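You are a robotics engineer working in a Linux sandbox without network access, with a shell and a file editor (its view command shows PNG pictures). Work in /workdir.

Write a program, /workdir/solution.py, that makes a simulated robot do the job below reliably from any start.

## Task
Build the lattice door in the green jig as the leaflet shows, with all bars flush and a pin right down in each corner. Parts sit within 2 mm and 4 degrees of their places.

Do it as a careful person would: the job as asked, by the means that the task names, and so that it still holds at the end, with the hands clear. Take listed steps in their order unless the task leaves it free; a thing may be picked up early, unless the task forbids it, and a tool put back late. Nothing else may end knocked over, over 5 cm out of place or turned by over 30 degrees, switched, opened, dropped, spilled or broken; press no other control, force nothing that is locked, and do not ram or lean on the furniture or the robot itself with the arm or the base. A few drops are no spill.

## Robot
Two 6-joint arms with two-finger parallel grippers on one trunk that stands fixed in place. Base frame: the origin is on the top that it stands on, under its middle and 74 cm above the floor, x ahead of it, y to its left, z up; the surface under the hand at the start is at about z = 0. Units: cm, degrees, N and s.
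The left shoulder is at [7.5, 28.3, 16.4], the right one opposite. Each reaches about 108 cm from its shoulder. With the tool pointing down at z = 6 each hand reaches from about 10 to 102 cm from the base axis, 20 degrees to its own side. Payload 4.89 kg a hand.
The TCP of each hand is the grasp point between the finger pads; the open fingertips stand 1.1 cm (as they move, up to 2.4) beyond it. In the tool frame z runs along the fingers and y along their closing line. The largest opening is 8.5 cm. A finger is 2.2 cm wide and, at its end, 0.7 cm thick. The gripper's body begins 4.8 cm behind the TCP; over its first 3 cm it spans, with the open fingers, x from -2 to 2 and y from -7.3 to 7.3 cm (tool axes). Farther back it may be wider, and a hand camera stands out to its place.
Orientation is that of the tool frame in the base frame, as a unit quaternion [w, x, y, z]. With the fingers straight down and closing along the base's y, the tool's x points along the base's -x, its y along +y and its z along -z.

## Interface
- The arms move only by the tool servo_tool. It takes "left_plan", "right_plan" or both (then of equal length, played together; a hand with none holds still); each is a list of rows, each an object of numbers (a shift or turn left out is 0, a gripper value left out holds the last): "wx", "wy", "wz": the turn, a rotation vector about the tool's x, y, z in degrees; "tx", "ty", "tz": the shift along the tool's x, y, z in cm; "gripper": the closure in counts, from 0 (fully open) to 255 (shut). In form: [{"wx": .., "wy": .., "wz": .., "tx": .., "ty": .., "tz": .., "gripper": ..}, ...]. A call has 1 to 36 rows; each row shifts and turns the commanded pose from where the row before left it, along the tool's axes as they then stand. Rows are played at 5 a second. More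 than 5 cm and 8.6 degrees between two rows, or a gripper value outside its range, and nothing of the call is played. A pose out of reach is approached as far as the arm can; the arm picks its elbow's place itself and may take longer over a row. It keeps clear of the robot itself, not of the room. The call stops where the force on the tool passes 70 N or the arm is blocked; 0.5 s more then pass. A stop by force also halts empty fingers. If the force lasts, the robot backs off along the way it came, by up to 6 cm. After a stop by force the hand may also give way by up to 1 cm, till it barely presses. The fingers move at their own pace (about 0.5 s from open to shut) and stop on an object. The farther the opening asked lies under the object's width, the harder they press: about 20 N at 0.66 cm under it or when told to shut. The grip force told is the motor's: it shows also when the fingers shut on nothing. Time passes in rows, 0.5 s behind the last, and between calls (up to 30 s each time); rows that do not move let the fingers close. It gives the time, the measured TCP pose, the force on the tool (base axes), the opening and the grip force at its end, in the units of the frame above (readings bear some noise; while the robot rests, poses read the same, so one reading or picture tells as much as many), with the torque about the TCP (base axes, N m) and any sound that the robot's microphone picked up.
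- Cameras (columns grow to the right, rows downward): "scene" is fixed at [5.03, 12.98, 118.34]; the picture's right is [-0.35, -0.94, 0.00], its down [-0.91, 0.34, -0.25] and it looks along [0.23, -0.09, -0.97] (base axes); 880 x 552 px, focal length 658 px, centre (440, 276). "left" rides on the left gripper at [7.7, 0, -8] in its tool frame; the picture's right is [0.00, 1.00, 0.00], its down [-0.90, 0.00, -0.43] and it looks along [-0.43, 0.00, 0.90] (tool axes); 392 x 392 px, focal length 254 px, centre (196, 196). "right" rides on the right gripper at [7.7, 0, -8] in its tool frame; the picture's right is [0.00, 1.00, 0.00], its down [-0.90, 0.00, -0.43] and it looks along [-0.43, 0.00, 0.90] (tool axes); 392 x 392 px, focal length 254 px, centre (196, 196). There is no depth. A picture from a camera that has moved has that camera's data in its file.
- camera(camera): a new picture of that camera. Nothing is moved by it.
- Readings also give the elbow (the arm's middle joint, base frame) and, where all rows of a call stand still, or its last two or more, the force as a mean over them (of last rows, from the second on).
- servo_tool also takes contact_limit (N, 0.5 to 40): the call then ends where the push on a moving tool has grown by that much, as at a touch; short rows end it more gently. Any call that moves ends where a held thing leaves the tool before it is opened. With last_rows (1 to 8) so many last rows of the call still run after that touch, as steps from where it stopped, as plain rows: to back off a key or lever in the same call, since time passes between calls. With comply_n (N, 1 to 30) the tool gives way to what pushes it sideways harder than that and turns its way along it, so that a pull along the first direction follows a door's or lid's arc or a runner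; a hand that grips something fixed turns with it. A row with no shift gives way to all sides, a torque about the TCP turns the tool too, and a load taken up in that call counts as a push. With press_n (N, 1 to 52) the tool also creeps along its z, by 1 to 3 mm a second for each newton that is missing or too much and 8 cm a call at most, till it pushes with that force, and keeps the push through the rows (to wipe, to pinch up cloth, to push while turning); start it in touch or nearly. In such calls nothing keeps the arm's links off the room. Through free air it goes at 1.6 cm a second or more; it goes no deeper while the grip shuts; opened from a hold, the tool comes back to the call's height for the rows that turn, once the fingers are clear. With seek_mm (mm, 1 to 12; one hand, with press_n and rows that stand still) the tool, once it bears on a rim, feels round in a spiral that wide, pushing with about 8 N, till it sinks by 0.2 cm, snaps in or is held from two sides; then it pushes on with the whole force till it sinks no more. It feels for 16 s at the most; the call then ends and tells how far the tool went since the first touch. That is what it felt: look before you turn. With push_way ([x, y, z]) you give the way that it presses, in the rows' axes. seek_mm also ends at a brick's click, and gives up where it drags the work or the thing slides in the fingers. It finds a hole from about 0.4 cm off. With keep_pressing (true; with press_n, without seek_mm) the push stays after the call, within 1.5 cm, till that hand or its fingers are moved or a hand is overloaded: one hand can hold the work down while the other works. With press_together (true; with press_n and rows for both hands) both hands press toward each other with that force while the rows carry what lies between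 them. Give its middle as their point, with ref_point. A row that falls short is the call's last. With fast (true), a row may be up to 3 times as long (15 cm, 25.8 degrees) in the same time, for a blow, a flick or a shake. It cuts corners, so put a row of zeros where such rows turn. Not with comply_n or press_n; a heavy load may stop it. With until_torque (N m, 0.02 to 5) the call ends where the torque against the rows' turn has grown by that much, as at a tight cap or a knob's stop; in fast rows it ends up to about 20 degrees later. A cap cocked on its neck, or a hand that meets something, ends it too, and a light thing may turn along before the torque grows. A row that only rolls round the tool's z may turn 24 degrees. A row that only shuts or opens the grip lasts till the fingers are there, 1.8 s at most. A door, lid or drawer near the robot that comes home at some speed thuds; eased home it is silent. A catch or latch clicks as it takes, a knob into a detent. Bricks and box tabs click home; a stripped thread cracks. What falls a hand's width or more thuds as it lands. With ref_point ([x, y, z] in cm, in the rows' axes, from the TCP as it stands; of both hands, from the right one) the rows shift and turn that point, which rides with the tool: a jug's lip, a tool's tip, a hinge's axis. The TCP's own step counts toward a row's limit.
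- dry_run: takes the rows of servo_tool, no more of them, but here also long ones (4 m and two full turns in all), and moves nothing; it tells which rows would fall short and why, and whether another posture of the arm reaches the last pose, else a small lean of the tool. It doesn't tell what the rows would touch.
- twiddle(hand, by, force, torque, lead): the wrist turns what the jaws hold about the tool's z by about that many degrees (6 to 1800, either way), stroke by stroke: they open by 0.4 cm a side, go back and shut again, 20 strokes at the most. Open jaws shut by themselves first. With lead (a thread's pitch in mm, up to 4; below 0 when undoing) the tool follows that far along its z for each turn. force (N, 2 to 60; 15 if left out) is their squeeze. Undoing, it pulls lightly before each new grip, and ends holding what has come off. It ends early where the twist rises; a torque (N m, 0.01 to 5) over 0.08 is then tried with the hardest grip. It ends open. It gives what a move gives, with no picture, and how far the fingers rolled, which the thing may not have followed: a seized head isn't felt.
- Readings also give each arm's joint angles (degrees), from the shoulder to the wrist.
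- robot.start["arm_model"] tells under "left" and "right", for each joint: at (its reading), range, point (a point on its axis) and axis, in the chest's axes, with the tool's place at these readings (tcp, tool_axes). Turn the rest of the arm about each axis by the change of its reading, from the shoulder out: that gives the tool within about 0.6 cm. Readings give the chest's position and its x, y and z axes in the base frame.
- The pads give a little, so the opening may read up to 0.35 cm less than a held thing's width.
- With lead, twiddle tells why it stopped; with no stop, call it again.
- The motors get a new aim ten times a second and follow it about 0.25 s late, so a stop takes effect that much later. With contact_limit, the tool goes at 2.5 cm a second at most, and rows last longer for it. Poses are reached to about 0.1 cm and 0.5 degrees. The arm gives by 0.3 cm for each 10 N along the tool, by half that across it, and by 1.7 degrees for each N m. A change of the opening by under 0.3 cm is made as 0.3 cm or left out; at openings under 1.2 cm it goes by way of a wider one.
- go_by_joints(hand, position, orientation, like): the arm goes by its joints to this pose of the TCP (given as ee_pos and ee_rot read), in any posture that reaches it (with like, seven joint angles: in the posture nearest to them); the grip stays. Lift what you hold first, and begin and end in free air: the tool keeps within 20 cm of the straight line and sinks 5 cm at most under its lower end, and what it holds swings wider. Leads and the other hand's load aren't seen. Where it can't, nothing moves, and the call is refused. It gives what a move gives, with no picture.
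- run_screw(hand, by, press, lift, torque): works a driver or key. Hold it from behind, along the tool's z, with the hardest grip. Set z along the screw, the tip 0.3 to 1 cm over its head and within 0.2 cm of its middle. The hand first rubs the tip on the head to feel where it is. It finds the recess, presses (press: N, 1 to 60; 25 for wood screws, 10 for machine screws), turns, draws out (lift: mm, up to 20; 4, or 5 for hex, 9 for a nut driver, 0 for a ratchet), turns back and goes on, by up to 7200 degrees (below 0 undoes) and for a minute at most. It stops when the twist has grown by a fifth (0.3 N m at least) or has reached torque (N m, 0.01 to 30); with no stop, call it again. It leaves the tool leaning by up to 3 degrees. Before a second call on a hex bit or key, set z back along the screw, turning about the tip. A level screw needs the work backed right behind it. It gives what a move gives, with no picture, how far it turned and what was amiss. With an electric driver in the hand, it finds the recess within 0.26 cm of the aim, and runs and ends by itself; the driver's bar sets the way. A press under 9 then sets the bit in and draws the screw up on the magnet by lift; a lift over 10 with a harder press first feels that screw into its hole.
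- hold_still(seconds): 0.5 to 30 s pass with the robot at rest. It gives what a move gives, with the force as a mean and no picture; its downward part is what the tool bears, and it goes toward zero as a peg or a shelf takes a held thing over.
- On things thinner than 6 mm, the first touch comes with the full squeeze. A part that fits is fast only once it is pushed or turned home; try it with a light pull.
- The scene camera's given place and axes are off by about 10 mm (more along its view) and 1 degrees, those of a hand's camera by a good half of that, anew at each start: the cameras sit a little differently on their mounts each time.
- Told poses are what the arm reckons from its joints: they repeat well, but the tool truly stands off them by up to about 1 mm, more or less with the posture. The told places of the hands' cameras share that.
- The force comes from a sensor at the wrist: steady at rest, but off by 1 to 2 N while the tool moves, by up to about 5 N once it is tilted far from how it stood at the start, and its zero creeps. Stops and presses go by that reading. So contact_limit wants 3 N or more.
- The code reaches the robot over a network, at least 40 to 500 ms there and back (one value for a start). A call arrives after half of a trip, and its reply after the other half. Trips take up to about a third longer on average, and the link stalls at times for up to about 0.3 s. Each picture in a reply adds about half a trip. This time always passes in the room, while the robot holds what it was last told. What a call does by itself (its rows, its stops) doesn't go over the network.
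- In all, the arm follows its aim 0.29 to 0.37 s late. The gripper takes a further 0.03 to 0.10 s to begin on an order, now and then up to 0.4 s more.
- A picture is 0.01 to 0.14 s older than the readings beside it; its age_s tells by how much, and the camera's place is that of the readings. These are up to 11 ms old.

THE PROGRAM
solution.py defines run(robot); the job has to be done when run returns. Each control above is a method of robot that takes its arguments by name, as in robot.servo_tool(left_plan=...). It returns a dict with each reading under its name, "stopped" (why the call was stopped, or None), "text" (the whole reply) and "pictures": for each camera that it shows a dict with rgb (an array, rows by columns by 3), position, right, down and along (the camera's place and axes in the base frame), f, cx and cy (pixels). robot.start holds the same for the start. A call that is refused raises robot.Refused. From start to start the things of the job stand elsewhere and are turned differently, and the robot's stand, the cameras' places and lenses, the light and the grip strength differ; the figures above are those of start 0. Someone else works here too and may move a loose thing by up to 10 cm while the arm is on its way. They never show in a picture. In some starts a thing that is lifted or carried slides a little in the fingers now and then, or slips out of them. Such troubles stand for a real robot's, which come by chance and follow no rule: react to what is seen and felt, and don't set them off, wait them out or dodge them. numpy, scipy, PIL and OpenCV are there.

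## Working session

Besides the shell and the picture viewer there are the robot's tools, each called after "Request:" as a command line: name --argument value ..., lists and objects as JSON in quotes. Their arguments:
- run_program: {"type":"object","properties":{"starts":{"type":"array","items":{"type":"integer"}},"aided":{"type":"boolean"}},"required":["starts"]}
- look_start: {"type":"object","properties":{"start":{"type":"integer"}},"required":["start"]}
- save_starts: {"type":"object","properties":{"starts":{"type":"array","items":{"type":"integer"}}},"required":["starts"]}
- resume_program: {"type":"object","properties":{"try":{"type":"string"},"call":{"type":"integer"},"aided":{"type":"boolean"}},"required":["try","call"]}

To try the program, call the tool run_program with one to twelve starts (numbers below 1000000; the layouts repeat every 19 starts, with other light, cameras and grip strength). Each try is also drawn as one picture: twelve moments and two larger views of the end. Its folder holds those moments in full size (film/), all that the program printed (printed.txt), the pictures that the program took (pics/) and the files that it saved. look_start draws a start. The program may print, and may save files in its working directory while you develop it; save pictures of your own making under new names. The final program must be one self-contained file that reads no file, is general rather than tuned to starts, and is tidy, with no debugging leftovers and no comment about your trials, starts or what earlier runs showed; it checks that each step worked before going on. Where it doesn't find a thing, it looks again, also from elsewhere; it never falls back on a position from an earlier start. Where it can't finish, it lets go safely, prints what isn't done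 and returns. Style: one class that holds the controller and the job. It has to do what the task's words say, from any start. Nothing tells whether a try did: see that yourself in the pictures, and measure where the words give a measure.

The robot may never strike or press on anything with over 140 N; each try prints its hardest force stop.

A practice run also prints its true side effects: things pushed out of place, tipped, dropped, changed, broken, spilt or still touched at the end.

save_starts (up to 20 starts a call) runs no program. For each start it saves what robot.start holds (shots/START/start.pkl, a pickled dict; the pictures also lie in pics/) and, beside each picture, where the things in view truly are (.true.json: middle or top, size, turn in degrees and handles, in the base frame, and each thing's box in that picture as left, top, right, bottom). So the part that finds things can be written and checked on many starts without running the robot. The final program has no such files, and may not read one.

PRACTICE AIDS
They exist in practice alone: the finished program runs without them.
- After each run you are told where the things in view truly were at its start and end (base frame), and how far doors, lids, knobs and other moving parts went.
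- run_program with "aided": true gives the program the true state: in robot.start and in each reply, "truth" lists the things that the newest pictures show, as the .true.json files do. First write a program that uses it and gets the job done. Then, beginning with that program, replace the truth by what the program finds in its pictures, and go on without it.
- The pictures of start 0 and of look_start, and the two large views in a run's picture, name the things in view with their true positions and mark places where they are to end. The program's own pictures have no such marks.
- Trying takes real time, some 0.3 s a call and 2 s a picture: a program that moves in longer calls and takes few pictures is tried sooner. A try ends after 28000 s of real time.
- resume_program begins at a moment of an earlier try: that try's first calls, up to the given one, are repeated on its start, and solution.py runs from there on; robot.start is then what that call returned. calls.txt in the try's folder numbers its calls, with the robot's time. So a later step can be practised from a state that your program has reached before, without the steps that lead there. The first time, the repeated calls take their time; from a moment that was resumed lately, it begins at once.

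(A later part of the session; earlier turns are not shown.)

View /workdir/view/a.png

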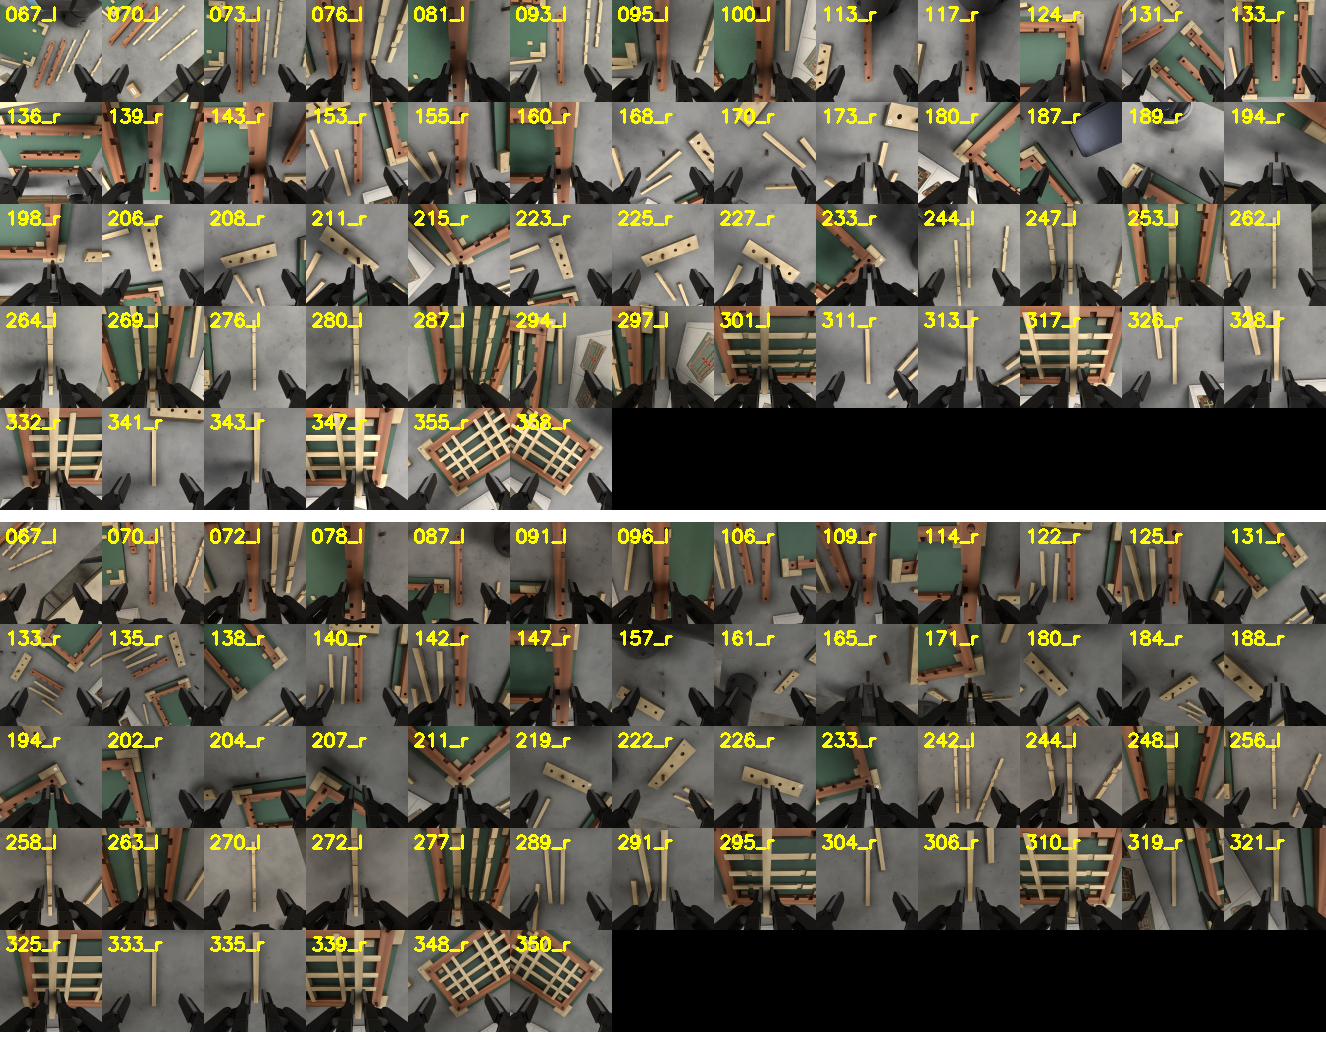

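View /workdir/view/b.png

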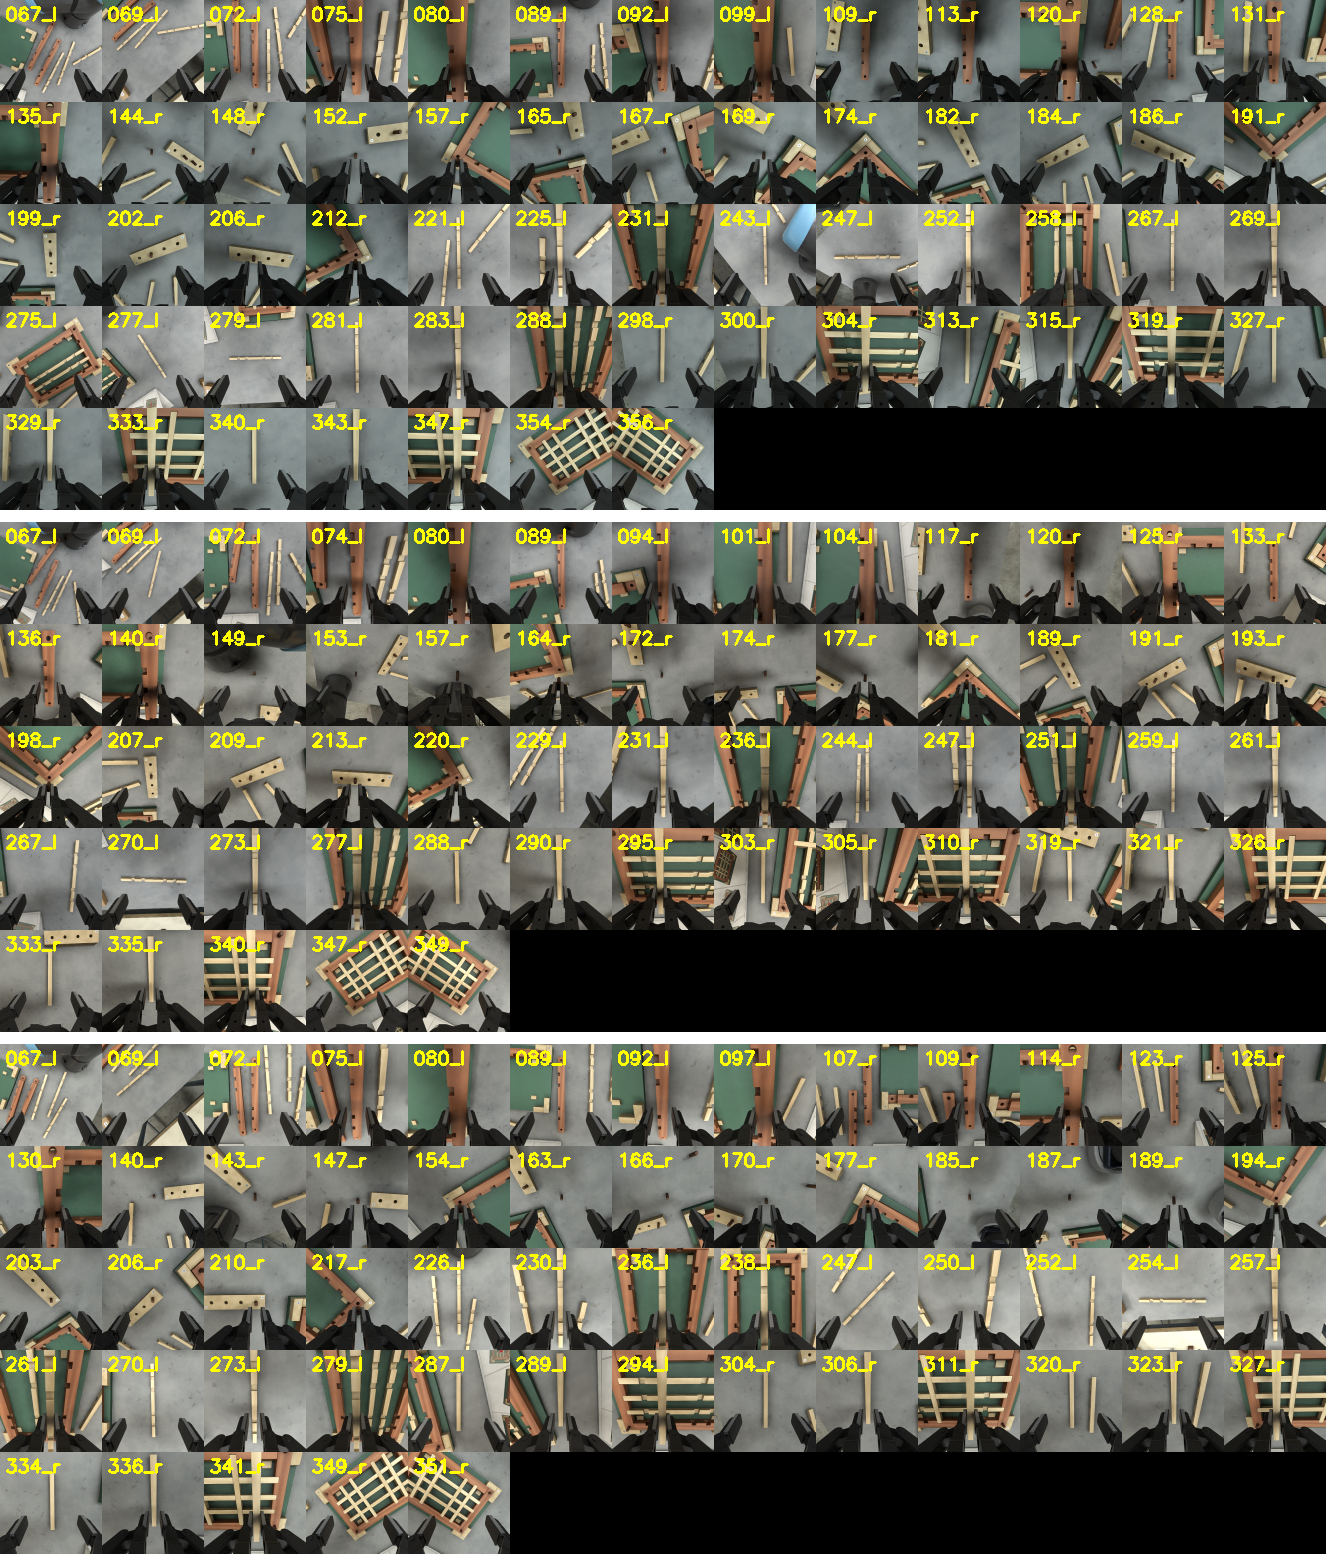

